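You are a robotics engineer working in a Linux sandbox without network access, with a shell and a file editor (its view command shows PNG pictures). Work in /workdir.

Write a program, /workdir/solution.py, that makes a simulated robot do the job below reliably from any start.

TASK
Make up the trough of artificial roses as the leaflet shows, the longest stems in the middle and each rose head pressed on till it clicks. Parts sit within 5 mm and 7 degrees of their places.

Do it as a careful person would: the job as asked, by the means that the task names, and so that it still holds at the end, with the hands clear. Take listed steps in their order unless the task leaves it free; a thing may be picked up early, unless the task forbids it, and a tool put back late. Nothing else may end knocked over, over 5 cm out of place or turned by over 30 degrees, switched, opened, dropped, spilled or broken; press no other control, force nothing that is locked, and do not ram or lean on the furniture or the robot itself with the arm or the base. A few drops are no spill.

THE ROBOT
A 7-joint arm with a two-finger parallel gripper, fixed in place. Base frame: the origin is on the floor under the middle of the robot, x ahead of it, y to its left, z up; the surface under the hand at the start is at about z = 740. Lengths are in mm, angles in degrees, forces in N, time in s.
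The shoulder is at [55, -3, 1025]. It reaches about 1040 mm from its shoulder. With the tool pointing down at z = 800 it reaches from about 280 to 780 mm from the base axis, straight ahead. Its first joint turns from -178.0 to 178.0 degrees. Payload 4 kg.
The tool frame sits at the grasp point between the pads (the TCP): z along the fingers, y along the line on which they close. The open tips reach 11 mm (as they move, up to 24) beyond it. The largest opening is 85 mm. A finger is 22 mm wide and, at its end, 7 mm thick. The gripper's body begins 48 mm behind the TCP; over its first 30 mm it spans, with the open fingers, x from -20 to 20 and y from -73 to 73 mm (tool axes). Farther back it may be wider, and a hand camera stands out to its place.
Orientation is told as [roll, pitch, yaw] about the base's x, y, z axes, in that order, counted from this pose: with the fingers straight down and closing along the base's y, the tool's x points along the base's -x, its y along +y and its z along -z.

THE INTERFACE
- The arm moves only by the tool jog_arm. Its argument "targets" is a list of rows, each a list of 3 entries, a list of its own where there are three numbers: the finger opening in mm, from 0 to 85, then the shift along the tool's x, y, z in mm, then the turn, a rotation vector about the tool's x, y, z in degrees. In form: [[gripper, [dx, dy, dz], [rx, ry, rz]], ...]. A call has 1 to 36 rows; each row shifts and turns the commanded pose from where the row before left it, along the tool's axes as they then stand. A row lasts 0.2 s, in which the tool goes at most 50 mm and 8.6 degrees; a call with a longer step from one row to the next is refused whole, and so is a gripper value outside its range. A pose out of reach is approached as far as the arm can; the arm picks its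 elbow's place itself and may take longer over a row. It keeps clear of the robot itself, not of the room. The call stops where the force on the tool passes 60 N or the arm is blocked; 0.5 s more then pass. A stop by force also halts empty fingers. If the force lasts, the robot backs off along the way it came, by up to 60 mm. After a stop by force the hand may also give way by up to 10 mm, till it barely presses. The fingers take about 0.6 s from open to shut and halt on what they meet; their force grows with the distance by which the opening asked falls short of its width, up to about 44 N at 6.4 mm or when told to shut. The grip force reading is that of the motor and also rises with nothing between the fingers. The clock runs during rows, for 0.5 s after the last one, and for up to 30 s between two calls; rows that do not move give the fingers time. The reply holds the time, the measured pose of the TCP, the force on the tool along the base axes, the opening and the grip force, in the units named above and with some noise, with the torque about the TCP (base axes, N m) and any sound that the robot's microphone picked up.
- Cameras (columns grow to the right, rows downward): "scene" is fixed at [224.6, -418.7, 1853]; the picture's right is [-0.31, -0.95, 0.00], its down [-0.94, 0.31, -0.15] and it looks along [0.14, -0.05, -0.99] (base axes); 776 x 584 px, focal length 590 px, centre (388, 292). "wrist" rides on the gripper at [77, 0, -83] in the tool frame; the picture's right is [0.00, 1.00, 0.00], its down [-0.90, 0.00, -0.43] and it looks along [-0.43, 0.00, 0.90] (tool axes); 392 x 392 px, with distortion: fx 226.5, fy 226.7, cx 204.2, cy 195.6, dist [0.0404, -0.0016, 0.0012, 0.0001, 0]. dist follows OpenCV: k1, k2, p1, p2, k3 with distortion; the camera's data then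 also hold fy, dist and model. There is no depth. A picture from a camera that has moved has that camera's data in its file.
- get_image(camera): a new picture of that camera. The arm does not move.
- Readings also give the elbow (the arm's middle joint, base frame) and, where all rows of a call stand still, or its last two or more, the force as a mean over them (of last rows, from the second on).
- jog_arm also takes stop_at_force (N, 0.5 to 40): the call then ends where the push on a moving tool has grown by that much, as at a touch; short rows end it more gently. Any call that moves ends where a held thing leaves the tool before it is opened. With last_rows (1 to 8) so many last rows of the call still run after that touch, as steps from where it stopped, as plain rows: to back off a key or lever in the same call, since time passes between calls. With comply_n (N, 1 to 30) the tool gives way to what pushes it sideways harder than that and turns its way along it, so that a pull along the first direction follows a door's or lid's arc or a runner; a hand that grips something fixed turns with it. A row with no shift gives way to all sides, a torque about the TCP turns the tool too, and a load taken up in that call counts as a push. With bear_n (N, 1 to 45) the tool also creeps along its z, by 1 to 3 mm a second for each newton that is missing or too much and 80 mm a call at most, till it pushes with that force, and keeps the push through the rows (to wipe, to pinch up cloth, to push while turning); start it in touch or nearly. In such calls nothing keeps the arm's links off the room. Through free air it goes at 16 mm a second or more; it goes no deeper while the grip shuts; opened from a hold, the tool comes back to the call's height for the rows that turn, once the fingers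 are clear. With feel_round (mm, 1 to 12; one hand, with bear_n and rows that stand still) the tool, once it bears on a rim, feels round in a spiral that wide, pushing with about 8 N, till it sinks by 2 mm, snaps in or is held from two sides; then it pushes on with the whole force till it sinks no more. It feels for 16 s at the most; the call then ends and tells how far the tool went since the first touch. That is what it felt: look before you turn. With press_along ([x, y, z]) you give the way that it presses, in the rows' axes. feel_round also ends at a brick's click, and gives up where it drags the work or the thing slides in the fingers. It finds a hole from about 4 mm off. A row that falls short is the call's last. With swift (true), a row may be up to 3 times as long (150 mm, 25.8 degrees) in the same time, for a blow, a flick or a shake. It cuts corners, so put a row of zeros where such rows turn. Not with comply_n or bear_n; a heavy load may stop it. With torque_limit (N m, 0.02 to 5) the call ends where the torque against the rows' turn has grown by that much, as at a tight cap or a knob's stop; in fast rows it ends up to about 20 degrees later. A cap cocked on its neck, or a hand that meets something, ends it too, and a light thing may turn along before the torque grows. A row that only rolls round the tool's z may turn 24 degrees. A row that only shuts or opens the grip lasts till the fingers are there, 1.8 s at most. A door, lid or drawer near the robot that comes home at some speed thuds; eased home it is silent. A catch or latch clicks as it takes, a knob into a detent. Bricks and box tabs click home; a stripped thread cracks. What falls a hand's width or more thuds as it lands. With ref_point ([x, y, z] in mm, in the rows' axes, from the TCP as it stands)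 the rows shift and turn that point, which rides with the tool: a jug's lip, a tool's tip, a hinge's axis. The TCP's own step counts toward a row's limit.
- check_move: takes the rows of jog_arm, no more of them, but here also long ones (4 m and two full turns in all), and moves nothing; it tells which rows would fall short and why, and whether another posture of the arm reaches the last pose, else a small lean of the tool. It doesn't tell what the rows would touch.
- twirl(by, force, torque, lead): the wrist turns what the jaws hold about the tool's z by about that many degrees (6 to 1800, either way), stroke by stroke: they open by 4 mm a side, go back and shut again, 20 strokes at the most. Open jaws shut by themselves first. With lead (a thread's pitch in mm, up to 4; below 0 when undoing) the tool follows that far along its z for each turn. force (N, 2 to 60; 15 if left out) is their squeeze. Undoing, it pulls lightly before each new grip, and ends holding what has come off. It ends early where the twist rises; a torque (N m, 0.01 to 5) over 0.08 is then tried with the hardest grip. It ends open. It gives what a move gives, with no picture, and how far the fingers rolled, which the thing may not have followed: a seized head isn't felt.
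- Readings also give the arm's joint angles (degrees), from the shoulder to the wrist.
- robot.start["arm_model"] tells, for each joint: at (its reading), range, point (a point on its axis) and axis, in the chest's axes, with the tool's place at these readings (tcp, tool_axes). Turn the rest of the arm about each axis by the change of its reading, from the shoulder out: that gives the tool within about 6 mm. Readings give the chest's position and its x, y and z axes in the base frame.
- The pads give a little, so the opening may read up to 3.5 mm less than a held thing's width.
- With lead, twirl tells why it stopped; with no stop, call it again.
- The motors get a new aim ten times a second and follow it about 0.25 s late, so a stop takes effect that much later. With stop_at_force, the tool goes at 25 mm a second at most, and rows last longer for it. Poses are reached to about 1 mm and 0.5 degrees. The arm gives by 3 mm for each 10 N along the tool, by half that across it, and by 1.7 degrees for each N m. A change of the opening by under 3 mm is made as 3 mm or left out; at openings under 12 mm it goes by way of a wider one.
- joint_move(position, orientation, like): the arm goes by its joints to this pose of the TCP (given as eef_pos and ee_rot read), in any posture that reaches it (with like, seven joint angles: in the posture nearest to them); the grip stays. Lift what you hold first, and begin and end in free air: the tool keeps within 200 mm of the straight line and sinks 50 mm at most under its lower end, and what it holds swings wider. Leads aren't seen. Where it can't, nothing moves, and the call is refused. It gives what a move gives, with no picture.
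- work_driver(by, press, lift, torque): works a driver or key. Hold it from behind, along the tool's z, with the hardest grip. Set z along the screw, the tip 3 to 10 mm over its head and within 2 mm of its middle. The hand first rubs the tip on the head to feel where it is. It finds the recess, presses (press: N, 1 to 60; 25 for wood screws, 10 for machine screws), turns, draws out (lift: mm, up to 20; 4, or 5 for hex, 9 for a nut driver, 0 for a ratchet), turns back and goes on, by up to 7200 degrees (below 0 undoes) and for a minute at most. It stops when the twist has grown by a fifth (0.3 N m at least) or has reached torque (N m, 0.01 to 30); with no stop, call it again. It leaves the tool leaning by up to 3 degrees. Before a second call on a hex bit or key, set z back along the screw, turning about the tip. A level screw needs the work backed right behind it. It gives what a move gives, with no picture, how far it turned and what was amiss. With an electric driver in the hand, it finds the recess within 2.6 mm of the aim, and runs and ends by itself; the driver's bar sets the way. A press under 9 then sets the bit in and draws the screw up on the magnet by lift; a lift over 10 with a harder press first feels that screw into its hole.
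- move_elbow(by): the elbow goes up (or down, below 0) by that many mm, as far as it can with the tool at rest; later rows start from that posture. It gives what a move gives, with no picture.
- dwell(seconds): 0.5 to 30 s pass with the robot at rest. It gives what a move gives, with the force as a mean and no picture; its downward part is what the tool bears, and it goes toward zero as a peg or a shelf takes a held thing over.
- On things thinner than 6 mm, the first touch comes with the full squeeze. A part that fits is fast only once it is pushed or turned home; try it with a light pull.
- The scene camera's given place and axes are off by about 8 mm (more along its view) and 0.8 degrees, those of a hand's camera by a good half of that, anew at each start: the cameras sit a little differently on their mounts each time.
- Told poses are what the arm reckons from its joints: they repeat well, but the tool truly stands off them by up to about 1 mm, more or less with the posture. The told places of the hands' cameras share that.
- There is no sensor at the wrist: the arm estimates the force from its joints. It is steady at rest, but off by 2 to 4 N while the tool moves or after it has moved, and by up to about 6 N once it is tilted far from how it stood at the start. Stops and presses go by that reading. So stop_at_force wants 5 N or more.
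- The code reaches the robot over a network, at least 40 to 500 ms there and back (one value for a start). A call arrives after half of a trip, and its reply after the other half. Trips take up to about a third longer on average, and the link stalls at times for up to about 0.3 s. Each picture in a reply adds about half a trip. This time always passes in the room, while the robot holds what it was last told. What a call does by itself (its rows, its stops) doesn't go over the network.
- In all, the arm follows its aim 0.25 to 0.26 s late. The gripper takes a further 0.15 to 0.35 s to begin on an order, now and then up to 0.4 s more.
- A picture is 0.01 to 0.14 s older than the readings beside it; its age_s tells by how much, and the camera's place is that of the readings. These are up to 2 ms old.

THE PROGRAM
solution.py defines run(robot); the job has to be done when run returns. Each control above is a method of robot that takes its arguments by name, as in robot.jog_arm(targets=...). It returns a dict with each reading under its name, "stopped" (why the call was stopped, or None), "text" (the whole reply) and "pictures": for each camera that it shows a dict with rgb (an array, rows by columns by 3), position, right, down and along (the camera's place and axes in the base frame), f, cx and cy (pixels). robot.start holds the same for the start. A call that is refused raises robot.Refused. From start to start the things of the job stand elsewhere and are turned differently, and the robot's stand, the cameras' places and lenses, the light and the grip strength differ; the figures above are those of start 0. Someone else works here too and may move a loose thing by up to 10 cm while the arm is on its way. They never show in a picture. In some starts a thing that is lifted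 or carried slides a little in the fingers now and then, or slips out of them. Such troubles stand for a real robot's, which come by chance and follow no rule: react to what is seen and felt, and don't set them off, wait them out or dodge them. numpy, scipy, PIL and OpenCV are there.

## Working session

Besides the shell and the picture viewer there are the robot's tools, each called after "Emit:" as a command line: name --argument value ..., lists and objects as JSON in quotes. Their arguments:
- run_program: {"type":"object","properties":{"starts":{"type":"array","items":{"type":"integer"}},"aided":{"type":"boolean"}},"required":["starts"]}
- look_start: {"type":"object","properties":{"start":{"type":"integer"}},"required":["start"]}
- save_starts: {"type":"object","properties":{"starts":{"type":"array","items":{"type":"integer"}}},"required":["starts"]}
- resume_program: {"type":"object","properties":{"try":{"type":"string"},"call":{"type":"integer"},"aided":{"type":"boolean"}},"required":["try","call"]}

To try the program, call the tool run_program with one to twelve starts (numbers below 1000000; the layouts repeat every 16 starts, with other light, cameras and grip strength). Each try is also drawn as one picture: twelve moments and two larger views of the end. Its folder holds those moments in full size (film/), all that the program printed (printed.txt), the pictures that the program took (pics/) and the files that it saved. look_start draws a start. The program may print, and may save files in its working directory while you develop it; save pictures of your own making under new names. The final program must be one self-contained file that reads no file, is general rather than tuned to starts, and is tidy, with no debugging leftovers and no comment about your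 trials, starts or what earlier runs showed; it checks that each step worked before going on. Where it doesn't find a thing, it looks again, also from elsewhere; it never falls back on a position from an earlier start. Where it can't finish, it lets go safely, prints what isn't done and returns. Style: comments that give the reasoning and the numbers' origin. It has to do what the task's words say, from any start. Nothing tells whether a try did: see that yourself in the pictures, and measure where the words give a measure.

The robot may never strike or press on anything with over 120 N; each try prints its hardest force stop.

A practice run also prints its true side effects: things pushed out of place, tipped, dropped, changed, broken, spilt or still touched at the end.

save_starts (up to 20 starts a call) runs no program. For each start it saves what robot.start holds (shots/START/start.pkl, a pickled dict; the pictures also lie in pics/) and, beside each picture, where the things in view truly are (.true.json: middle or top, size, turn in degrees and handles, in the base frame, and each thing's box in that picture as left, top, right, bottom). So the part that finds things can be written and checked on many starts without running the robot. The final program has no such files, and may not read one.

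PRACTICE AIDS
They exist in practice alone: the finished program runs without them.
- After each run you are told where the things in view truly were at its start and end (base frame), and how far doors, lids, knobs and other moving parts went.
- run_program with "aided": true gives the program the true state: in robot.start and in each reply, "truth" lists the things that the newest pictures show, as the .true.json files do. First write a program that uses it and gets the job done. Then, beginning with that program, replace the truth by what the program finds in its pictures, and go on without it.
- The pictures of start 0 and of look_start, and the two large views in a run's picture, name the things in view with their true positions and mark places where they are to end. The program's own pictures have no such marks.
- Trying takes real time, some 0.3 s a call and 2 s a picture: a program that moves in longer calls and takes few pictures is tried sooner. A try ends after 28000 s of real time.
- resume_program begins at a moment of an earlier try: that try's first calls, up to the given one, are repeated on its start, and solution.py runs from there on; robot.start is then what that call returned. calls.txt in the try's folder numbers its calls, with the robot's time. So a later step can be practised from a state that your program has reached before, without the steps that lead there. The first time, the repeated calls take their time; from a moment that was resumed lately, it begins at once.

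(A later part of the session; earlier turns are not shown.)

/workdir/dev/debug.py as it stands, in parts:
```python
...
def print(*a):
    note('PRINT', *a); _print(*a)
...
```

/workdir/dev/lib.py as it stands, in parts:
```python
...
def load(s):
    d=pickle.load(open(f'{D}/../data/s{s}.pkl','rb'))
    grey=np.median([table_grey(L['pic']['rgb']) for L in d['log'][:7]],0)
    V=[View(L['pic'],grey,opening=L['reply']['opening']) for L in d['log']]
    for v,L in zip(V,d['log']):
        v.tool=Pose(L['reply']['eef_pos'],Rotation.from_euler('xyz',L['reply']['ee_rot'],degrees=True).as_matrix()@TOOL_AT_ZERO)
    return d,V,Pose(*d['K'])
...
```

```bash
cd /workdir; python3 - <<'E'
import pickle,numpy as np
L=pickle.load(open('runs/031_start120/log.pkl','rb'))
s=L['start']
print({k:s[k] for k in ('eef_pos','ee_rot','joint angles','elbow')})
print(s['arm_model']['range'])
for t in L['track'][:8]: print(t[0],t[1],t[3]['joint angles'],t[3]['eef_pos'],t[3]['ee_rot'])
L=pickle.load(open('runs/031_start121/log.pkl','rb'))
for t in L['track'][-50:]: print(t[0],t[1],t[3]['joint angles'],t[3]['eef_pos'],t[3]['ee_rot'])
E
tail -30 runs/031_start121/notes.txt | cut -c1-200
```

```text
{'eef_pos': [455.4, -64.2, 1043.2], 'ee_rot': [0.0, 0.0, -0.1], 'joint angles': [118.4, -46.8, 79.1, 93.3, 46.0, 95.6, 141.7], 'elbow': [212.8, -260.9, 1317.0]}
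[[-175.0, 175.0], [-126.0, 126.0], [-175.0, 175.0], [2.0, 145.0], [-175.0, 175.0], [-117.0, 117.0], [-175.0, 175.0]]
1 jog_arm [134.6, -55.6, 71.0, 67.7, 61.8, 117.4, 175.2] [532.9, -75.5, 1108.8] [0.0, -0.3, 30.5]
2 move_elbow [134.6, -55.6, 71.0, 67.7, 61.8, 117.3, 175.2] [532.8, -75.6, 1108.9] [-0.1, -0.2, 30.4]
3 jog_arm [134.6, -55.6, 71.0, 67.7, 61.8, 117.3, 175.2] [532.8, -75.6, 1108.8] [-0.1, -0.2, 30.4]
4 move_elbow [134.6, -55.6, 71.0, 67.7, 61.8, 117.3, 175.2] [532.8, -75.6, 1108.8] [-0.1, -0.2, 30.4]
5 jog_arm [134.6, -55.6, 71.0, 67.7, 61.8, 117.3, 175.2] [532.8, -75.6, 1108.8] [-0.1, -0.2, 30.4]
6 jog_arm [134.8, -55.6, 71.0, 67.6, 61.8, 117.4, 175.6] [533.3, -74.7, 1108.7] [-0.1, -0.2, 30.9]
7 move_elbow [134.7, -55.6, 71.0, 67.6, 61.8, 117.4, 175.6] [533.3, -74.7, 1108.6] [-0.1, -0.2, 30.9]
8 jog_arm [134.7, -55.6, 71.0, 67.6, 61.8, 117.4, 175.6] [533.3, -74.7, 1108.7] [-0.1, -0.2, 30.9]
529 jog_arm [-93.4, 54.2, -43.5, 51.5, -171.1, -78.3, 79.7] [320.8, -576.3, 968.8] [-0.7, -25.7, 15.3]
530 jog_arm [-97.3, 58.8, -57.6, 53.1, -157.8, -77.8, 73.2] [321.1, -576.6, 955.4] [-0.9, -25.5, 15.4]
531 jog_arm [-97.1, 60.1, -60.7, 52.2, -154.5, -79.0, 71.2] [324.3, -577.1, 954.8] [-0.5, -25.2, 15.1]
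532 jog_arm [-97.3, 60.1, -60.7, 52.4, -154.5, -78.7, 71.3] [324.4, -577.5, 954.5] [-0.7, -25.3, 15.2]
533 jog_arm [-97.4, 60.1, -60.9, 52.7, -154.5, -78.3, 71.3] [324.7, -577.5, 954.3] [-0.9, -25.4, 15.3]
534 jog_arm [-97.5, 60.1, -60.8, 52.8, -154.4, -78.2, 71.3] [324.5, -577.6, 953.4] [-1.0, -25.4, 15.3]
535 jog_arm [-97.4, 60.1, -60.8, 52.4, -154.4, -79.0, 71.2] [322.8, -576.7, 954.1] [-0.5, -25.2, 15.1]
536 jog_arm [-97.3, 60.2, -60.8, 52.6, -154.3, -78.9, 71.2] [323.2, -576.2, 952.7] [-0.4, -25.1, 15.1]
537 jog_arm [-97.3, 60.1, -60.8, 52.7, -154.3, -78.8, 71.1] [323.2, -576.2, 952.5] [-0.5, -25.1, 15.1]
538 jog_arm [-97.5, 58.5, -61.8, 47.0, -154.9, -85.4, 72.5] [305.1, -581.5, 993.5] [-0.5, -25.1, 15.1]
539 jog_arm [-81.9, 45.6, -60.4, 38.4, -142.0, -100.9, 85.8] [340.5, -528.9, 1124.4] [-8.0, -3.5, 39.9]
540 move_elbow [-74.6, 39.6, -29.0, 39.1, -165.8, -96.6, 95.0] [340.5, -528.9, 1124.5] [-8.1, -3.6, 39.8]
541 get_image None None None
542 jog_arm [-121.4, 43.9, -63.0, 80.6, -155.0, -57.0, 63.4] [186.2, -565.8, 995.5] [-13.3, -21.8, 2.8]
543 move_elbow [-112.9, 36.0, -42.0, 80.9, -175.1, -53.9, 78.3] [185.7, -566.0, 995.2] [-13.3, -21.6, 2.8]
544 jog_arm [-145.7, 70.2, -67.3, 83.3, -154.1, -42.3, 40.1] [15.9, -606.1, 853.6] [20.3, -39.7, -61.2]
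545 move_elbow [-141.7, 63.1, -54.2, 83.6, -174.9, -39.6, 55.5] [16.4, -606.1, 853.5] [20.1, -39.6, -61.1]
546 get_image None None None
547 jog_arm [-120.9, 47.0, -56.8, 89.9, -120.9, -54.3, 95.3] [45.5, -591.3, 901.8] [-9.6, 16.7, 47.4]
548 move_elbow [-96.2, 34.5, -10.8, 90.9, -162.4, -37.4, 124.6] [45.3, -591.3, 901.6] [-9.7, 16.7, 47.3]
549 jog_arm [-57.2, 35.2, 16.4, 113.6, -91.0, -22.3, 175.6] [111.5, -573.2, 883.4] [38.3, -24.6, -178.6]
550 move_elbow [-57.3, 35.2, 16.3, 113.6, -91.0, -22.3, 175.6] [111.2, -573.3, 883.6] [38.3, -24.6, -178.7]
551 jog_arm [-57.3, 35.2, 16.3, 113.6, -91.0, -22.3, 175.6] [111.2, -573.3, 883.6] [38.3, -24.6, -178.7]
552 jog_arm [-111.4, 29.8, -49.3, 64.6, -157.9, -94.2, 158.9] [102.1, -477.9, 1110.7] [-0.3, 0.4, 90.9]
553 move_elbow [-100.3, 25.4, -26.3, 64.6, -169.2, -92.2, 167.5] [101.9, -478.2, 1110.7] [-0.2, 0.1, 90.9]
554 jog_arm [-110.0, 55.3, -110.8, 61.4, -115.7, -117.6, 175.3] [168.7, -476.5, 1132.5] [-0.8, 4.3, 140.9]
555 move_elbow [-109.8, 55.2, -110.6, 61.4, -115.7, -117.6, 175.3] [169.7, -476.0, 1132.2] [-0.7, 4.2, 140.9]
556 jog_arm [-109.8, 55.2, -110.6, 61.4, -115.7, -117.6, 175.3] [169.7, -476.1, 1132.1] [-0.8, 4.2, 140.9]
557 jog_arm [-109.5, 55.6, -107.3, 64.6, -117.3, -117.3, 175.4] [167.7, -467.1, 1108.9] [-0.1, 0.3, 142.8]
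558 move_elbow [-109.5, 55.7, -107.4, 64.5, -117.3, -117.3, 175.4] [167.6, -467.2, 1109.0] [-0.2, 0.4, 142.7]
559 jog_arm [-109.5, 55.6, -107.4, 64.5, -117.3, -117.3, 175.4] [167.6, -467.2, 1109.0] [-0.2, 0.4, 142.7]
560 move_elbow [-109.5, 55.7, -107.4, 64.5, -117.3, -117.3, 175.4] [167.6, -467.2, 1109.0] [-0.2, 0.4, 142.7]
561 jog_arm [-109.5, 55.7, -107.4, 64.5, -117.3, -117.3, 175.4] [167.6, -467.2, 1109.0] [-0.2, 0.4, 142.7]
562 jog_arm [-109.4, 55.4, -107.2, 64.8, -117.1, -117.3, 175.3] [168.0, -466.4, 1110.0] [0.3, 0.2, 142.8]
563 move_elbow [-109.4, 55.4, -107.2, 64.8, -117.1, -117.3, 175.3] [167.9, -466.5, 1109.9] [0.3, 0.2, 142.7]
564 jog_arm [-109.4, 55.4, -107.2, 64.8, -117.2, -117.3, 175.3] [167.9, -466.5, 1109.9] [0.3, 0.2, 142.7]
565 move_elbow [-109.4, 55.4, -107.2, 64.8, -117.1, -117.3, 175.3] [167.9, -466.5, 1109.9] [0.3, 0.2, 142.7]
566 jog_arm [-109.4, 55.4, -107.2, 64.8, -117.1, -117.3, 175.3] [167.9, -466.5, 1109.9] [0.3, 0.2, 142.7]
567 jog_arm [-108.8, 55.4, -106.8, 64.0, -117.1, -117.8, 175.6] [168.7, -467.5, 1109.7] [0.2, -0.2, 142.7]
568 move_elbow [-108.8, 55.4, -106.8, 64.0, -117.0, -117.8, 175.6] [168.7, -467.5, 1109.5] [0.2, -0.2, 142.7]
569 jog_arm [-109.0, 55.5, -106.9, 64.4, -117.1, -117.7, 175.4] [168.1, -466.9, 1108.6] [0.2, -0.2, 142.8]
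570 move_elbow [-108.9, 55.4, -106.8, 64.3, -117.1, -117.7, 175.4] [168.4, -467.0, 1109.0] [0.2, -0.2, 142.7]
571 jog_arm [-108.9, 55.4, -106.8, 64.3, -117.1, -117.7, 175.4] [168.4, -467.0, 1108.9] [0.2, -0.2, 142.7]
572 jog_arm [-109.2, 55.5, -107.1, 64.1, -117.3, -117.4, 175.1] [168.8, -467.6, 1110.2] [-0.2, 0.4, 142.3]
573 move_elbow [-109.2, 55.5, -107.1, 64.1, -117.3, -117.4, 175.1] [168.8, -467.6, 1110.0] [-0.2, 0.4, 142.2]
574 jog_arm [-109.1, 55.5, -107.3, 64.3, -117.4, -117.4, 175.5] [170.4, -466.3, 1110.3] [-0.2, 0.4, 143.0]
575 move_elbow [-109.1, 55.5, -107.3, 64.3, -117.4, -117.4, 175.5] [170.5, -466.3, 1110.1] [-0.2, 0.3, 143.0]
576 jog_arm [-109.1, 55.5, -107.3, 64.3, -117.4, -117.4, 175.5] [170.5, -466.3, 1110.2] [-0.2, 0.3, 143.0]
577 jog_arm [-108.9, 55.4, -107.0, 64.6, -117.1, -117.3, 175.4] [171.2, -467.2, 1109.1] [0.3, 0.2, 143.0]
578 move_elbow [-108.9, 55.4, -107.0, 64.6, -117.1, -117.3, 175.4] [171.2, -467.2, 1109.2] [0.3, 0.2, 143.0]
[541|p138] ===== press_head 2 clock 1028.6
[541|p138] grip white rose head 0.0 (array([ 2.,  0., 37.]), 25) (62,) 0.0s
[541|p138] grip white rose head 0.0 (array([ 2.,  0., 37.]), 25) (62,) 0.0s
[550|p139] PRINT Setback: a move ended early: fell short.
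[555|p139] survey table 739.9 zeros [ 0.    0.01  0.    0.01  0.04 -0.01 -0.02] missing [] 
    trough err[0.9 0.5 0.1] t0.0/0 
    white rose head err[ 1.4 -3.  -0.1] t0.0/0 
    white rose head err[ 7.3 -8.7 -0.1] t0.0/0
[555|p139] PRINT Setback: a move ended early: fell short.
[560|p139] survey table 739.9 zeros [ 0.    0.01  0.    0.01  0.04 -0.01 -0.02] missing [] 
    trough err[0.9 0.5 0.1] t0.0/0 
    white rose head err[ 1.4 -3.  -0.1] t0.0/0 
    white rose head err[ 7.3 -8.7 -0.1] t0.0/0
[560|p139] PRINT Setback: a move ended early: fell short.
[565|p139] survey table 739.9 zeros [ 0.    0.01  0.    0.01  0.04 -0.01 -0.02] missing [] 
    trough err[0.9 0.5 0.1] t0.0/0 
    white rose head err[ 1.4 -3.  -0.1] t0.0/0 
    white rose head err[ 7.3 -8.7 -0.1] t0.0/0
[565|p139] PRINT Setback: a move ended early: fell short.
[570|p139] survey table 739.9 zeros [ 0.    0.01  0.    0.01  0.04 -0.01 -0.02] missing [] 
    trough err[0.9 0.5 0.1] t0.0/0 
    white rose head err[ 1.4 -3.  -0.1] t0.0/0 
    white rose head err[ 7.3 -8.7 -0.1] t0.0/0
[570|p139] PRINT Setback: a move ended early: fell short.
[575|p139] survey table 739.9 zeros [ 0.    0.01  0.    0.01  0.04 -0.01 -0.02] missing [] 
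    trough err[0.9 0.5 0.1] t0.0/0 
    white rose head err[ 1.4 -3.  -0.1] t0.0/0 
    white rose head err[ 7.3 -8.7 -0.1] t0.0/0
[575|p139] PRINT Setback: a move ended early: fell short.
[578|p139] PRINT Not done: white rose head, white rose head, the check of rose 1, the check of rose 2, the check of rose 3, the check of rose 4, the check of rose 5, the check of rose 6.
```

```bash
cd /workdir; ls runs | awk -F_ '{print $1}' | uniq -c | tail -12; ls shots | tr '\n' ' '; python3 - <<'E'
import pickle,numpy as np,glob,os
for f in sorted(glob.glob('shots/*/start.pkl'),key=lambda s:int(s.split('/')[1])):
    s=pickle.load(open(f,'rb')); print(f.split('/')[1],s['joint angles'],s['eef_pos'],s['ee_rot'])
E
```

```text
      1 020
     12 021
      1 022
      1 023
     12 024
      1 025
      1 026
      1 027
      1 028
      1 029
     12 030
     12 031
0 1 10 11 12 13 14 15 16 17 18 19 2 20 21 22 23 24 25 26 27 28 29 3 30 31 4 5 6 7 8 9 0 [-60.1, 18.5, 1.7, 89.0, -0.6, 72.5, -118.1] [269.1, -379.7, 1019.8] [0.0, 0.0, 0.0]
1 [-55.3, 16.1, 0.0, 87.0, 0.0, 77.0, -124.7] [301.7, -346.6, 1048.5] [0.0, 0.0, -0.1]
2 [-54.6, 13.8, 2.9, 83.5, -0.7, 82.7, -122.5] [287.1, -344.8, 1083.7] [0.0, 0.0, 0.0]
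3 [-4.7, 26.9, 34.8, 74.6, -15.0, 83.1, -141.6] [500.5, -210.8, 1049.5] [0.0, 0.0, 0.0]
4 [-83.4, 19.8, 0.8, 82.9, -0.3, 77.3, -95.7] [108.2, -447.0, 1041.5] [0.0, 0.0, 0.0]
5 [-85.9, 17.3, 0.3, 88.8, -0.1, 73.8, -93.7] [90.1, -426.3, 1029.4] [0.0, 0.0, 0.0]
6 [-54.3, 15.7, 0.4, 85.7, -0.1, 78.6, -125.2] [305.2, -343.8, 1058.1] [0.0, 0.0, 0.0]
7 [-64.8, 18.8, 21.9, 79.4, -6.9, 83.1, -93.6] [139.3, -438.5, 1074.8] [-0.1, 0.0, 0.0]
8 [22.7, 29.3, 43.7, 82.0, -20.4, 76.6, -158.1] [542.4, -33.9, 1005.7] [0.0, -0.1, 0.0]
9 [-27.0, 26.6, 15.4, 80.3, -7.1, 74.0, -137.3] [453.7, -291.5, 1003.5] [0.0, -0.1, 0.0]
10 [12.2, 27.8, 44.1, 84.7, -19.6, 75.4, -146.3] [513.5, -127.4, 1004.0] [0.0, 0.0, 0.1]
11 [118.6, -43.7, 79.4, 89.2, 43.3, 97.9, 144.4] [455.6, -61.1, 1071.4] [0.0, 0.0, 0.0]
12 [-79.4, 20.6, 0.8, 88.6, -0.3, 70.8, -99.8] [138.8, -438.2, 1005.5] [0.0, 0.0, 0.0]
13 [-69.4, 17.1, 0.0, 81.3, 0.0, 81.5, -110.7] [214.2, -407.0, 1071.6] [-0.1, 0.0, -0.1]
14 [-57.6, 17.7, 3.6, 90.7, -1.2, 71.7, -118.6] [272.8, -369.9, 1017.2] [0.0, 0.0, 0.0]
15 [-64.7, 17.6, 0.6, 87.4, -0.1, 75.0, -114.6] [242.1, -391.4, 1035.2] [-0.1, 0.0, 0.0]
16 [8.1, 24.0, 38.4, 84.1, -15.0, 77.1, -148.6] [499.3, -135.0, 1026.4] [0.0, 0.0, 0.2]
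17 [-44.7, 17.2, 1.3, 95.0, -0.4, 67.8, -133.8] [351.4, -296.5, 998.3] [0.0, 0.0, 0.0]
18 [-64.9, 17.4, 1.4, 85.9, -0.4, 76.7, -113.7] [237.4, -393.6, 1044.6] [0.0, 0.0, 0.0]
19 [-75.8, 20.4, -0.2, 90.0, 0.1, 69.7, -104.3] [170.1, -427.0, 1000.2] [0.0, 0.0, 0.1]
20 [-63.4, 17.1, 1.6, 85.8, -0.5, 77.0, -115.0] [246.4, -388.2, 1046.7] [0.0, 0.0, 0.0]
21 [-97.8, 22.7, 0.8, 84.9, -0.3, 72.4, -81.4] [-5.3, -457.8, 1008.7] [0.0, 0.0, 0.0]
22 [-74.8, 17.9, 0.4, 80.6, -0.1, 81.4, -104.8] [175.1, -425.2, 1068.7] [0.0, 0.0, 0.0]
23 [3.3, 27.8, 41.4, 77.8, -18.1, 81.1, -142.5] [509.7, -180.0, 1035.2] [-0.1, 0.0, -0.1]
24 [-72.5, 17.8, 0.8, 82.1, -0.3, 80.0, -106.8] [189.2, -419.1, 1061.4] [0.0, 0.0, 0.0]
25 [-69.3, 20.1, 25.4, 79.3, -8.5, 82.5, -85.6] [88.9, -451.1, 1067.1] [0.0, 0.0, 0.0]
26 [-47.5, 18.6, 0.0, 85.3, 0.1, 76.0, -132.4] [358.3, -323.2, 1038.4] [-0.1, 0.0, 0.2]
27 [-92.3, 9.0, 1.3, 91.4, -0.2, 79.7, -86.4] [39.2, -373.9, 1074.3] [0.1, 0.0, 0.0]
28 [-1.1, 12.9, 28.8, 83.8, -6.1, 84.9, -150.2] [431.6, -158.2, 1096.3] [0.0, 0.0, 0.0]
29 [-90.4, 22.4, 0.3, 87.4, -0.1, 70.2, -89.2] [56.1, -456.5, 997.6] [0.0, 0.0, 0.0]
30 [-0.2, 29.1, 40.2, 80.4, -18.8, 77.2, -139.0] [503.8, -204.0, 1009.7] [0.0, -0.1, 0.0]
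31 [1.3, 15.5, 29.9, 81.4, -7.6, 85.3, -151.7] [453.4, -146.5, 1092.6] [0.0, 0.2, -0.1]
```

```bash
cd /workdir; python3 - <<'E'
import pickle,numpy as np,glob,os
for d in sorted(glob.glob('runs/03[01]_*')+glob.glob('runs/02[5-9]_*')):
    if not os.path.exists(d+'/log.pkl'): continue
    L=pickle.load(open(d+'/log.pkl','rb'))
    if 'track' not in L: continue
    T=[(t[0],t[3].get('joint angles')) for t in L['track'] if t[3].get('joint angles')]
    if not T: continue
    J=np.array([j for _,j in T]); n=np.array([k for k,_ in T])
    print(d[5:],L['start']['joint angles'],'min',J.min(0).round().astype(int).tolist(),'max',J.max(0).round().astype(int).tolist(), 'flip at',n[J[:,5]<0][:1])
E
```

```text
025_start42 [-20.7, 21.8, -11.7, 60.3, 11.5, 96.6, 71.3] min [-74, 10, -26, 38, -80, 53, -149] max [45, 56, 54, 133, 77, 105, 117] flip at []
026_start36 [-71.8, 23.1, -24.0, 60.3, 1.7, 89.0, 91.0] min [-137, 5, -71, 42, -113, -26, -167] max [38, 79, 87, 135, 121, 101, 175] flip at [835]
027_start36 [-71.8, 23.1, -24.0, 60.3, 1.7, 89.0, 91.0] min [-126, 4, -66, 41, -108, -31, -106] max [38, 79, 87, 136, 129, 101, 172] flip at [560]
028_start36 [-71.8, 23.1, -24.0, 60.3, 1.7, 89.0, 91.0] min [-129, 6, -41, 45, -114, -26, -106] max [34, 64, 81, 134, 117, 104, 165] flip at [962]
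029_start36 [-71.8, 23.1, -24.0, 60.3, 1.7, 89.0, 91.0] min [-129, 5, -41, 43, -89, 21, -92] max [36, 69, 53, 134, 86, 100, 136] flip at []
030_start100 [-64.3, 18.4, 2.3, 89.7, -0.7, 72.0, -113.3] min [-126, 6, -42, 25, -119, -26, -122] max [41, 79, 84, 134, 94, 100, 141] flip at [484]
030_start101 [-66.4, 5.0, 1.8, 90.8, -0.1, 84.2, -111.7] min [-137, 9, -82, 20, -100, -7, -156] max [44, 74, 68, 131, 111, 105, 164] flip at [489]
030_start102 [-82.3, 22.0, 0.1, 87.6, 0.0, 70.4, -97.7] min [-158, 8, -67, 19, -99, -14, -130] max [35, 71, 68, 134, 101, 104, 163] flip at [496]
030_start103 [-70.6, 15.7, 1.3, 97.0, -0.4, 67.2, -108.0] min [-161, 8, -55, 32, -94, -14, -123] max [40, 72, 75, 133, 112, 104, 145] flip at [409]
030_start104 [-16.5, 13.4, 25.1, 81.8, -5.7, 86.1, -138.6] min [-130, 8, -43, 28, -111, 20, -132] max [33, 71, 56, 131, 109, 103, 129] flip at []
030_start105 [-1.4, 13.5, 31.0, 87.9, -7.2, 80.4, -147.2] min [-112, 8, -34, 29, -64, 31, -159] max [38, 50, 63, 135, 61, 110, 152] flip at []
030_start106 [-31.2, 24.1, 21.3, 69.1, -8.5, 88.4, -128.9] min [-176, 8, -48, 40, -77, 39, -145] max [95, 80, 94, 132, 57, 114, 137] flip at []
030_start107 [-4.6, 26.6, 34.3, 73.9, -14.7, 83.8, -142.4] min [-142, 8, -26, 14, -77, 21, -138] max [36, 76, 42, 133, 125, 107, 123] flip at []
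030_start108 [-57.6, 17.7, -0.2, 91.4, 0.0, 70.9, -122.6] min [-156, 5, -71, 23, -118, 0, -132] max [30, 70, 68, 133, 103, 111, 148] flip at []
030_start109 [17.5, 21.4, 51.4, 85.9, -16.8, 80.7, -145.3] min [-132, 8, -50, 13, -119, 16, -149] max [38, 81, 48, 135, 105, 102, 126] flip at []
030_start110 [-86.5, 20.0, 0.3, 81.2, -0.1, 78.8, -93.2] min [-127, 9, -64, 28, -109, 11, -146] max [33, 69, 49, 133, 110, 103, 126] flip at []
030_start111 [-73.5, 18.8, 1.8, 91.5, -0.7, 69.7, -104.6] min [-127, 6, -55, 26, -115, 16, -118] max [47, 65, 37, 133, 107, 103, 124] flip at []
031_start105 [-1.4, 13.5, 31.0, 87.9, -7.2, 80.4, -147.2] min [-136, 9, -45, 20, -112, -17, -131] max [14, 74, 79, 134, 103, 104, 152] flip at [379]
031_start106 [-31.2, 24.1, 21.3, 69.1, -8.5, 88.4, -128.9] min [-100, 8, -50, 27, -98, 20, -129] max [66, 72, 51, 137, 100, 109, 151] flip at []
031_start112 [-60.5, 24.0, 11.5, 80.2, -4.8, 76.2, -107.8] min [-150, 8, -96, 22, -113, -19, -144] max [33, 86, 81, 133, 94, 109, 116] flip at [264]
031_start113 [2.3, 29.6, 40.8, 81.7, -19.4, 75.9, -140.4] min [-134, 8, -50, 35, -105, 19, -132] max [42, 66, 40, 133, 114, 107, 150] flip at []
031_start114 [-30.3, 32.7, -65.0, 81.1, 29.4, 84.6, 146.2] min [-118, 7, -87, 19, -106, -10, -151] max [29, 74, 81, 135, 119, 101, 151] flip at [217]
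031_start115 [15.2, 13.9, 40.1, 87.6, -9.0, 81.8, -154.6] min [-133, 8, -59, 22, -115, 18, -136] max [34, 70, 52, 134, 112, 104, 135] flip at []
031_start116 [-90.0, 20.4, 0.0, 80.4, 0.0, 79.1, -90.1] min [-134, 6, -46, 29, -119, 21, -142] max [28, 75, 54, 136, 118, 103, 150] flip at []
031_start117 [-108.3, 10.7, 0.9, 84.6, -0.2, 84.7, -70.8] min [-140, 9, -53, 22, -102, 10, -145] max [43, 72, 58, 136, 115, 104, 149] flip at []
031_start118 [-49.3, 15.1, 0.3, 85.8, -0.1, 79.1, -130.4] min [-144, 8, -75, 18, -100, -22, -150] max [14, 76, 63, 134, 109, 106, 144] flip at [364]
031_start120 [118.4, -46.8, 79.1, 93.3, 46.0, 95.6, 141.7] min [135, -56, 71, 67, 62, 117, 175] max [135, -56, 71, 68, 62, 118, 176] flip at []
031_start121 [-53.9, 15.2, 1.0, 82.5, -0.3, 82.2, -125.0] min [-146, 8, -111, 19, -175, -118, -147] max [32, 85, 68, 134, 110, 104, 176] flip at [504]
031_start125 [-24.8, 21.9, 18.9, 86.1, -7.3, 73.3, -135.5] min [-127, 8, -48, 15, -117, 18, -150] max [34, 82, 44, 133, 105, 103, 146] flip at []
```

```bash
cd /workdir; python3 - <<'E'
import pickle,numpy as np,glob,os
for d in ['031_start121','030_start100','030_start102','031_start118','031_start112']:
    L=pickle.load(open('runs/'+d+'/log.pkl','rb'))
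    T=[t for t in L['track'] if t[3].get('joint angles')]
    J=np.array([t[3]['joint angles'] for t in T])
    bad=np.where(J[:,5]<0)[0]
    print(d,[T[k][0] for k in bad][:12])
    for t in T[bad[0]-4:bad[0]+5]: print('  ',t[0],t[1][:4],np.round(t[3]['joint angles']).astype(int).tolist(),np.round(t[3]['eef_pos']).astype(int).tolist(),np.round(t[3]['ee_rot']).astype(int).tolist())
E
cat dev/parts/40_eye.py
```

```text
031_start121 [504, 505, 507, 508, 509, 510, 512, 513, 514, 516, 517, 518]
   499 jog_ [-36, 50, 8, 52, 17, 87, 70] [436, -464, 955] [0, -25, -150]
   500 jog_ [-36, 50, 8, 52, 17, 87, 70] [436, -464, 955] [0, -25, -150]
   501 jog_ [-35, 50, 8, 44, 17, 95, 71] [452, -454, 996] [0, -25, -150]
   502 jog_ [-50, 31, 4, 50, 3, 92, 73] [387, -457, 1124] [7, -3, -160]
   504 jog_ [-23, 62, 64, 112, 51, -11, 26] [177, -610, 862] [41, -37, -165]
   505 move [-37, 48, 37, 111, -61, -16, 149] [177, -609, 862] [41, -37, -165]
   507 jog_ [-119, 43, -63, 80, -153, -50, 136] [220, -596, 1018] [-29, 12, 72]
   508 move [-114, 38, -49, 80, -168, -48, 147] [219, -596, 1016] [-29, 12, 72]
   509 jog_ [-145, 85, -80, 78, -154, -46, 114] [72, -631, 871] [-49, -40, 36]
030_start100 [484, 485, 487]
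   479 jog_ [-82, 48, 14, 82, -52, 64, -59] [237, -555, 856] [0, -35, 0]
   480 move [-82, 48, 14, 82, -52, 64, -59] [237, -555, 856] [0, -35, 0]
   482 jog_ [-49, 38, 22, 95, -10, 31, -32] [284, -541, 866] [-6, 20, 74]
   483 move [-57, 37, 10, 95, 5, 30, -45] [282, -542, 865] [-6, 20, 74]
   484 jog_ [13, 79, 84, 130, 56, -26, 18] [295, -456, 872] [37, -50, -142]
   485 move [4, 58, 60, 130, -28, -16, 110] [296, -457, 872] [37, -50, -142]
   487 jog_ [4, 58, 60, 130, -28, -16, 110] [296, -457, 872] [37, -50, -142]
   488 jog_ [-19, 46, 62, 102, -56, 28, 62] [312, -554, 903] [26, 23, 142]
   489 move [-38, 35, 28, 102, 6, 17, 8] [312, -554, 903] [26, 23, 142]
030_start102 [496, 497, 604, 605, 607]
   491 jog_ [-56, 38, 0, 80, 26, 47, 116] [324, -574, 924] [0, -25, -105]
   492 jog_ [-56, 38, 0, 80, 26, 47, 116] [324, -574, 924] [0, -25, -105]
   493 jog_ [-55, 34, -1, 80, 25, 52, 117] [329, -555, 964] [0, -25, -105]
   494 jog_ [-69, 39, -1, 42, 2, 91, 109] [281, -580, 1092] [7, -4, -140]
   496 jog_ [-18, 60, 66, 115, 55, -14, 82] [216, -581, 863] [-20, -48, -79]
   497 move [-26, 51, 50, 115, -20, -8, 163] [215, -581, 863] [-20, -48, -79]
   499 jog_ [-50, 49, 68, 82, -59, 70, 43] [137, -604, 934] [-3, 16, 99]
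   500 move [-69, 37, 28, 81, -28, 53, 23] [137, -604, 934] [-3, 16, 99]
   501 jog_ [-106, 54, 12, 89, -78, 72, 2] [102, -601, 866] [-49, -40, 36]
031_start118 [364, 365, 367]
   358 jog_ [-41, 37, 0, 47, 7, 96, 61] [469, -395, 1090] [4, -6, -160]
   360 jog_ [-30, 41, 32, 110, 62, 19, 24] [255, -541, 871] [32, -33, -158]
   361 move [-45, 38, 10, 109, 78, 32, 13] [256, -541, 872] [32, -33, -159]
   363 jog_ [-77, 31, -4, 89, 11, 44, -12] [181, -562, 936] [4, 17, 101]
   364 jog_ [-144, 75, -75, 120, -47, -18, -32] [187, -543, 877] [-34, -52, -2]
   365 move [-130, 52, -44, 120, 58, -22, -150] [186, -543, 877] [-34, -52, -2]
   367 jog_ [-130, 52, -44, 120, 58, -22, -150] [186, -543, 877] [-34, -52, -2]
   368 jog_ [-105, 76, -74, 49, 44, 82, -104] [238, -622, 851] [0, -25, 15]
   369 move [-91, 61, -16, 50, -11, 74, -79] [238, -623, 851] [0, -25, 15]
031_start112 [264, 265, 590, 591, 593, 623, 624, 626]
   259 jog_ [-36, 55, -9, 42, 22, 86, 74] [551, -419, 925] [0, -15, -135]
   260 jog_ [-18, 38, -7, 80, 48, 67, 66] [556, -319, 970] [6, -38, -106]
   262 jog_ [-58, 25, -21, 97, 4, 37, 70] [489, -345, 960] [19, 12, -146]
   263 move [-57, 25, -20, 97, 4, 38, 70] [489, -345, 960] [19, 12, -145]
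   264 jog_ [-122, 64, -84, 128, -58, -19, 31] [406, -374, 949] [-58, -2, 74]
   265 move [-113, 42, -57, 128, 56, -16, -91] [406, -373, 949] [-58, -2, 74]
   267 jog_ [-130, 86, -96, 122, 52, 41, -49] [347, -286, 921] [-59, 3, 107]
   268 move [-129, 66, -76, 122, 8, 27, -5] [348, -287, 921] [-59, 3, 107]
   270 jog_ [-112, 36, -74, 124, 13, 14, -8] [419, -274, 959] [-33, 28, 124]


# ---------------------------------------------------------------------------------------------
# The hand camera: where to look from, its calibration, and depth from three pictures
# ---------------------------------------------------------------------------------------------
def finger_outline(opening):
    """Edges of the open fingers in the tool frame, each directed from its light to its dark side."""
    half, tip = opening / 2, finger_tip(opening)
    lines = [((-11, 0, -6), (-11, 0, -33), EX, 12), ((-6, 0, -0.86), (5, 0, -0.86), -UP, 4),
             ((11, 1.35, -6), (11, 1.35, -35), -EY, 12), ((11, 6.48, -18), (11, 6.48, -35), EY, 8),
             ((9, 0, -1.92), (9, 1.5, -1.92), -UP, 2), ((11, 2.6, -38.39), (11, 5.4, -38.39), -UP, 3)]
    rows = np.array([[point + (0, half, tip), unit(np.subtract(b, a)), dark]
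                     for a, b, dark, count in lines for point in np.linspace(a, b, count)])
    return np.moveaxis(np.vstack([rows, rows * [1, -1, 1]]), 1, 0)


class Eye:
    """Takes pictures with the hand camera from places that the arm can safely reach."""

    def __init__(self, robot, arm):
        self.robot, self.arm = robot, arm
        self.grey, self.fix, self.last = None, Pose(), None

    def snap(self):
        view = View(self.robot.get_image(camera="wrist")["pictures"]["wrist"], self.grey, self.fix, self.arm.gap)
        view.screws = self.arm.screws()
        view.told = self.arm.righted(view.told, view.screws)
        # The picture tells where the tool has come to rest; the next moves count from there.
        view.tool = self.arm.aim = view.told @ NOMINAL_MOUNT.inverse()
        if self.arm.load is not None:
            view.screens = [Cloud(view.tool(self.arm.load[:, :3]), 11)]
        self.last = view
        return view

    def foresee(self, tool):
        """The last picture's camera, as it would stand with the tool at that pose."""
        view = copy.copy(self.last)
        view.told = tool @ NOMINAL_MOUNT
        return view

    def look(self, target, distance, tilts, shapes, earlier=(), axis=None, screens=(), roll=None, toward=None):
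        """Takes a picture of the target points, from a direction unlike the earlier pictures'.

        tilts are the angles from the vertical to choose from. For a long thing, give its axis:
        then only the direction round that counts. screens are shapes that could hide the target.
        roll (of the last joint) and toward (the direction to the camera) are wishes.
        """
        arm, target = self.arm, np.atleast_2d(target)
        middle = target.mean(axis=0)
        backs = unit(np.array([heading(a) * np.sin(np.radians(t)) + UP * np.cos(np.radians(t))
                               for t in tilts for a in range(0, 360, 20)]))
        across = (lambda v: unit(v)) if axis is None else (lambda v: unit(np.cross(v, axis)))
        worth = np.zeros(len(backs))
        for view in earlier:
            likeness = across(backs) @ across(view.pose.p - middle)
            worth += 1200 * (np.abs(likeness) if axis is not None else np.maximum(likeness, 0)) ** 4
        if axis is not None:
            worth += 500 * (backs @ axis) ** 2
        if screens:
            worth += 2500 * hidden(target, (middle + distance * backs)[:, None], screens).mean(axis=1)
        if toward is not None:
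            worth += 25 * angle(backs, toward)
        # The fingers fill the picture's lower corners, so the target goes 4 to 20 degrees above its middle.
        rays = [arm.mount.R @ (0, -np.sin(np.radians(a)), np.cos(np.radians(a))) for a in (4, 12, 20)]
        spins = Rotation.from_euler("z", range(0, 360, 20), degrees=True).as_matrix()
        turns = np.array([spin @ axes(ray, EX).T for ray in rays for spin in spins])
        R = np.concatenate([axes(-back, EX) @ turns for back in backs])
        for farther in (1, 1.25, 1.6, 2.1):
            p = np.repeat(middle + farther * distance * backs, len(turns), axis=0) - R @ arm.mount.p
            ease = arm.ease(p, R)
            cost = np.repeat(worth, len(turns)) + arm.effort(p, R) + 15 * np.maximum(15 - ease, 0)
            if roll is not None:
                cost += 10 * np.abs(arm.roll(p, R) - roll)
            order = [k for k in np.argsort(cost) if ease[k] > 2]
            for batch in (order[at:at + 40] for at in range(0, len(order), 40)):
                clear = arm.clearance(p[batch], R[batch], shapes, load=arm.load) > 22
                for k in np.array(batch)[clear][:1]:
                    if arm.travel(Pose(p[k], R[k]), shapes, must=False):
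                        return self.snap()
        raise Setback("there is no place to look from")

    def around(self, count, target, distance, tilts, shapes, earlier=(), **wishes):
        """The earlier pictures and count more."""
        views = list(earlier)
        for _ in range(count):
            views.append(self.look(target, distance, tilts, shapes, views, **wishes))
        return views

    def triple(self, target, distance, tilts, shapes, **wishes):
        """Three pictures for relief(), 45 mm apart; the steps lead back toward the robot."""
        views = [self.look(target, distance, tilts, shapes, **wishes)]
        start, inward = self.arm.aim, unit(level(self.arm.shoulder - self.arm.aim.p))
        for side in (45, -45):
            self.arm.line(start.shifted(turn(UP, side) @ inward * 45))
            views.append(self.snap())
        return views

    def calibrate(self, views, trough):
        """Finds how the camera truly sits and how the joints misread; tells whether the edges then agree.

        The trough's rim, seen with the arm in different postures, must stay in one place, and
        the fingers must show where they are known to be.
        """
        self.grey = np.median([table_grey(view.raw) for view in views], axis=0)
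        for view in views:
            view.balance(self.grey)
        hand = copy.copy(views[0])
        hand.told, hand.opening, hand.masks = NOMINAL_MOUNT, None, {}
        fingers = np.mean([view.rgb.mean(axis=2) for view in views], axis=0)
        outline = finger_outline(views[0].opening)
        # The camera may sit 10 mm off, 20 px at the fingers: first try every shift, in steps of 1 mm.
        hand.fix, shifts = Pose(), grid(*[np.arange(-16, 17)] * 3).reshape(-1, 1, 3)
        normal = hand.normals(*outline)[1]
        pixels = hand.pixels(NOMINAL_MOUNT.local(outline[0]) - shifts)
        fall = hand.at(fingers, pixels - normal) - hand.at(fingers, pixels + normal)
        x = np.r_[shifts[np.clip(fall, -0.05, 0.05).sum(axis=1).argmax(), 0], np.zeros(16)]
        start, told = trough.pose, [view.told for view in views]

        def adopt(x):
            self.fix = hand.fix = Pose().nudged(x[:6])
            trough.pose, self.arm.zeros = start.nudged(x[6:12]), x[12:]
            for view, pose in zip(views, told):
                view.fix, view.told = self.fix, self.arm.righted(pose, view.screws)

        def residuals(x):
            adopt(x)
            return np.concatenate([e.errors(trough.pose) for e in rim] + [3 * own.errors(Pose())])

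        for reach in (9, 7, 5, 4, 3, 3, 2, 2):
            adopt(x)
            rim = [e for view in views for e in trough.edges(view, reach)]
            own = Edges(hand, Pose(), fingers, outline, 2.5, 0.01)
            # 0.05 degrees at a joint make the millimetre by which the tool may be off.
            x = solve(residuals, x, (8, 8, 8, 1, 1, 1) + trough.GIVE + (0.05,) * 7, reach / 4)
            for view in views:
                view.masks = {}
        adopt(x)
        agreed = min(agreement(rim, trough.pose), agreement([own], Pose())) > 0.6
        if not agreed:
            adopt(0 * x)
        self.arm.mount, self.arm.aim = NOMINAL_MOUNT @ self.fix, self.last.told @ NOMINAL_MOUNT.inverse()
        return agreed


def relief(views):
    """Points on patterned surfaces, and their colours' names, from three pictures taken close together.

    The other two are warped onto the first for one depth after another; a pixel's depth is the
    one at which its surroundings match both.
    """
    first = views[0]
    matrix = np.array([[first.focal[0], 0, first.centre[0]], [0, first.focal[1], first.centre[1]], [0, 0, 1]])
    images = [cv2.undistort(np.sqrt(view.rgb.mean(axis=2)), matrix, view.dist) for view in views]
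    shown = [cv2.undistort(np.float32(view.unmasked()), matrix, view.dist) for view in views]

    def mean(image):
        return cv2.blur(image, (7, 7))

    def spread(image):
        return np.sqrt(np.maximum(mean(image * image) - mean(image) ** 2, 0) + 0.004 ** 2)

    nearness, scores = np.linspace(1 / 1200, 1 / 110, 100), []
    for w in nearness:
        matches = []
        for view, image, valid in list(zip(views, images, shown))[1:]:
            step = view.pose.inverse() @ first.pose
            warp = matrix @ (step.R + np.outer(step.p, UP) * w) @ np.linalg.inv(matrix)
            image, valid = (cv2.warpPerspective(i, warp, tuple(first.size), flags=cv2.INTER_LINEAR | cv2.WARP_INVERSE_MAP)
                            for i in (image, valid))
            match = (mean(image * images[0]) - mean(image) * mean(images[0])) / (spread(image) * spread(images[0]))
            matches.append(np.where(mean(valid * shown[0]) > 0.999, match, 0))
        scores.append(np.minimum(*matches))
    scores = np.array(scores)
    best, top = scores.argmax(axis=0), scores.max(axis=0)
    rival = np.where(np.abs(np.arange(len(nearness))[:, None, None] - best) > 3, scores, -1).max(axis=0)
    depth = np.where((top > 0.8) & (top - rival > 0.08), best, -1).astype(np.int16)
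    cv2.filterSpeckles(depth, -1, 80, 1)
    rows, columns = np.nonzero(depth > 0)
    local = np.c_[columns, rows, np.ones(len(rows))] @ np.linalg.inv(matrix).T / nearness[depth[rows, columns], None]
    names = ("green", "pink", "yellow", "clay", "wood")
    return first.pose(local), np.select([first.at(first.mask(n), first.pixels(local), False) for n in names], names, "white")
```

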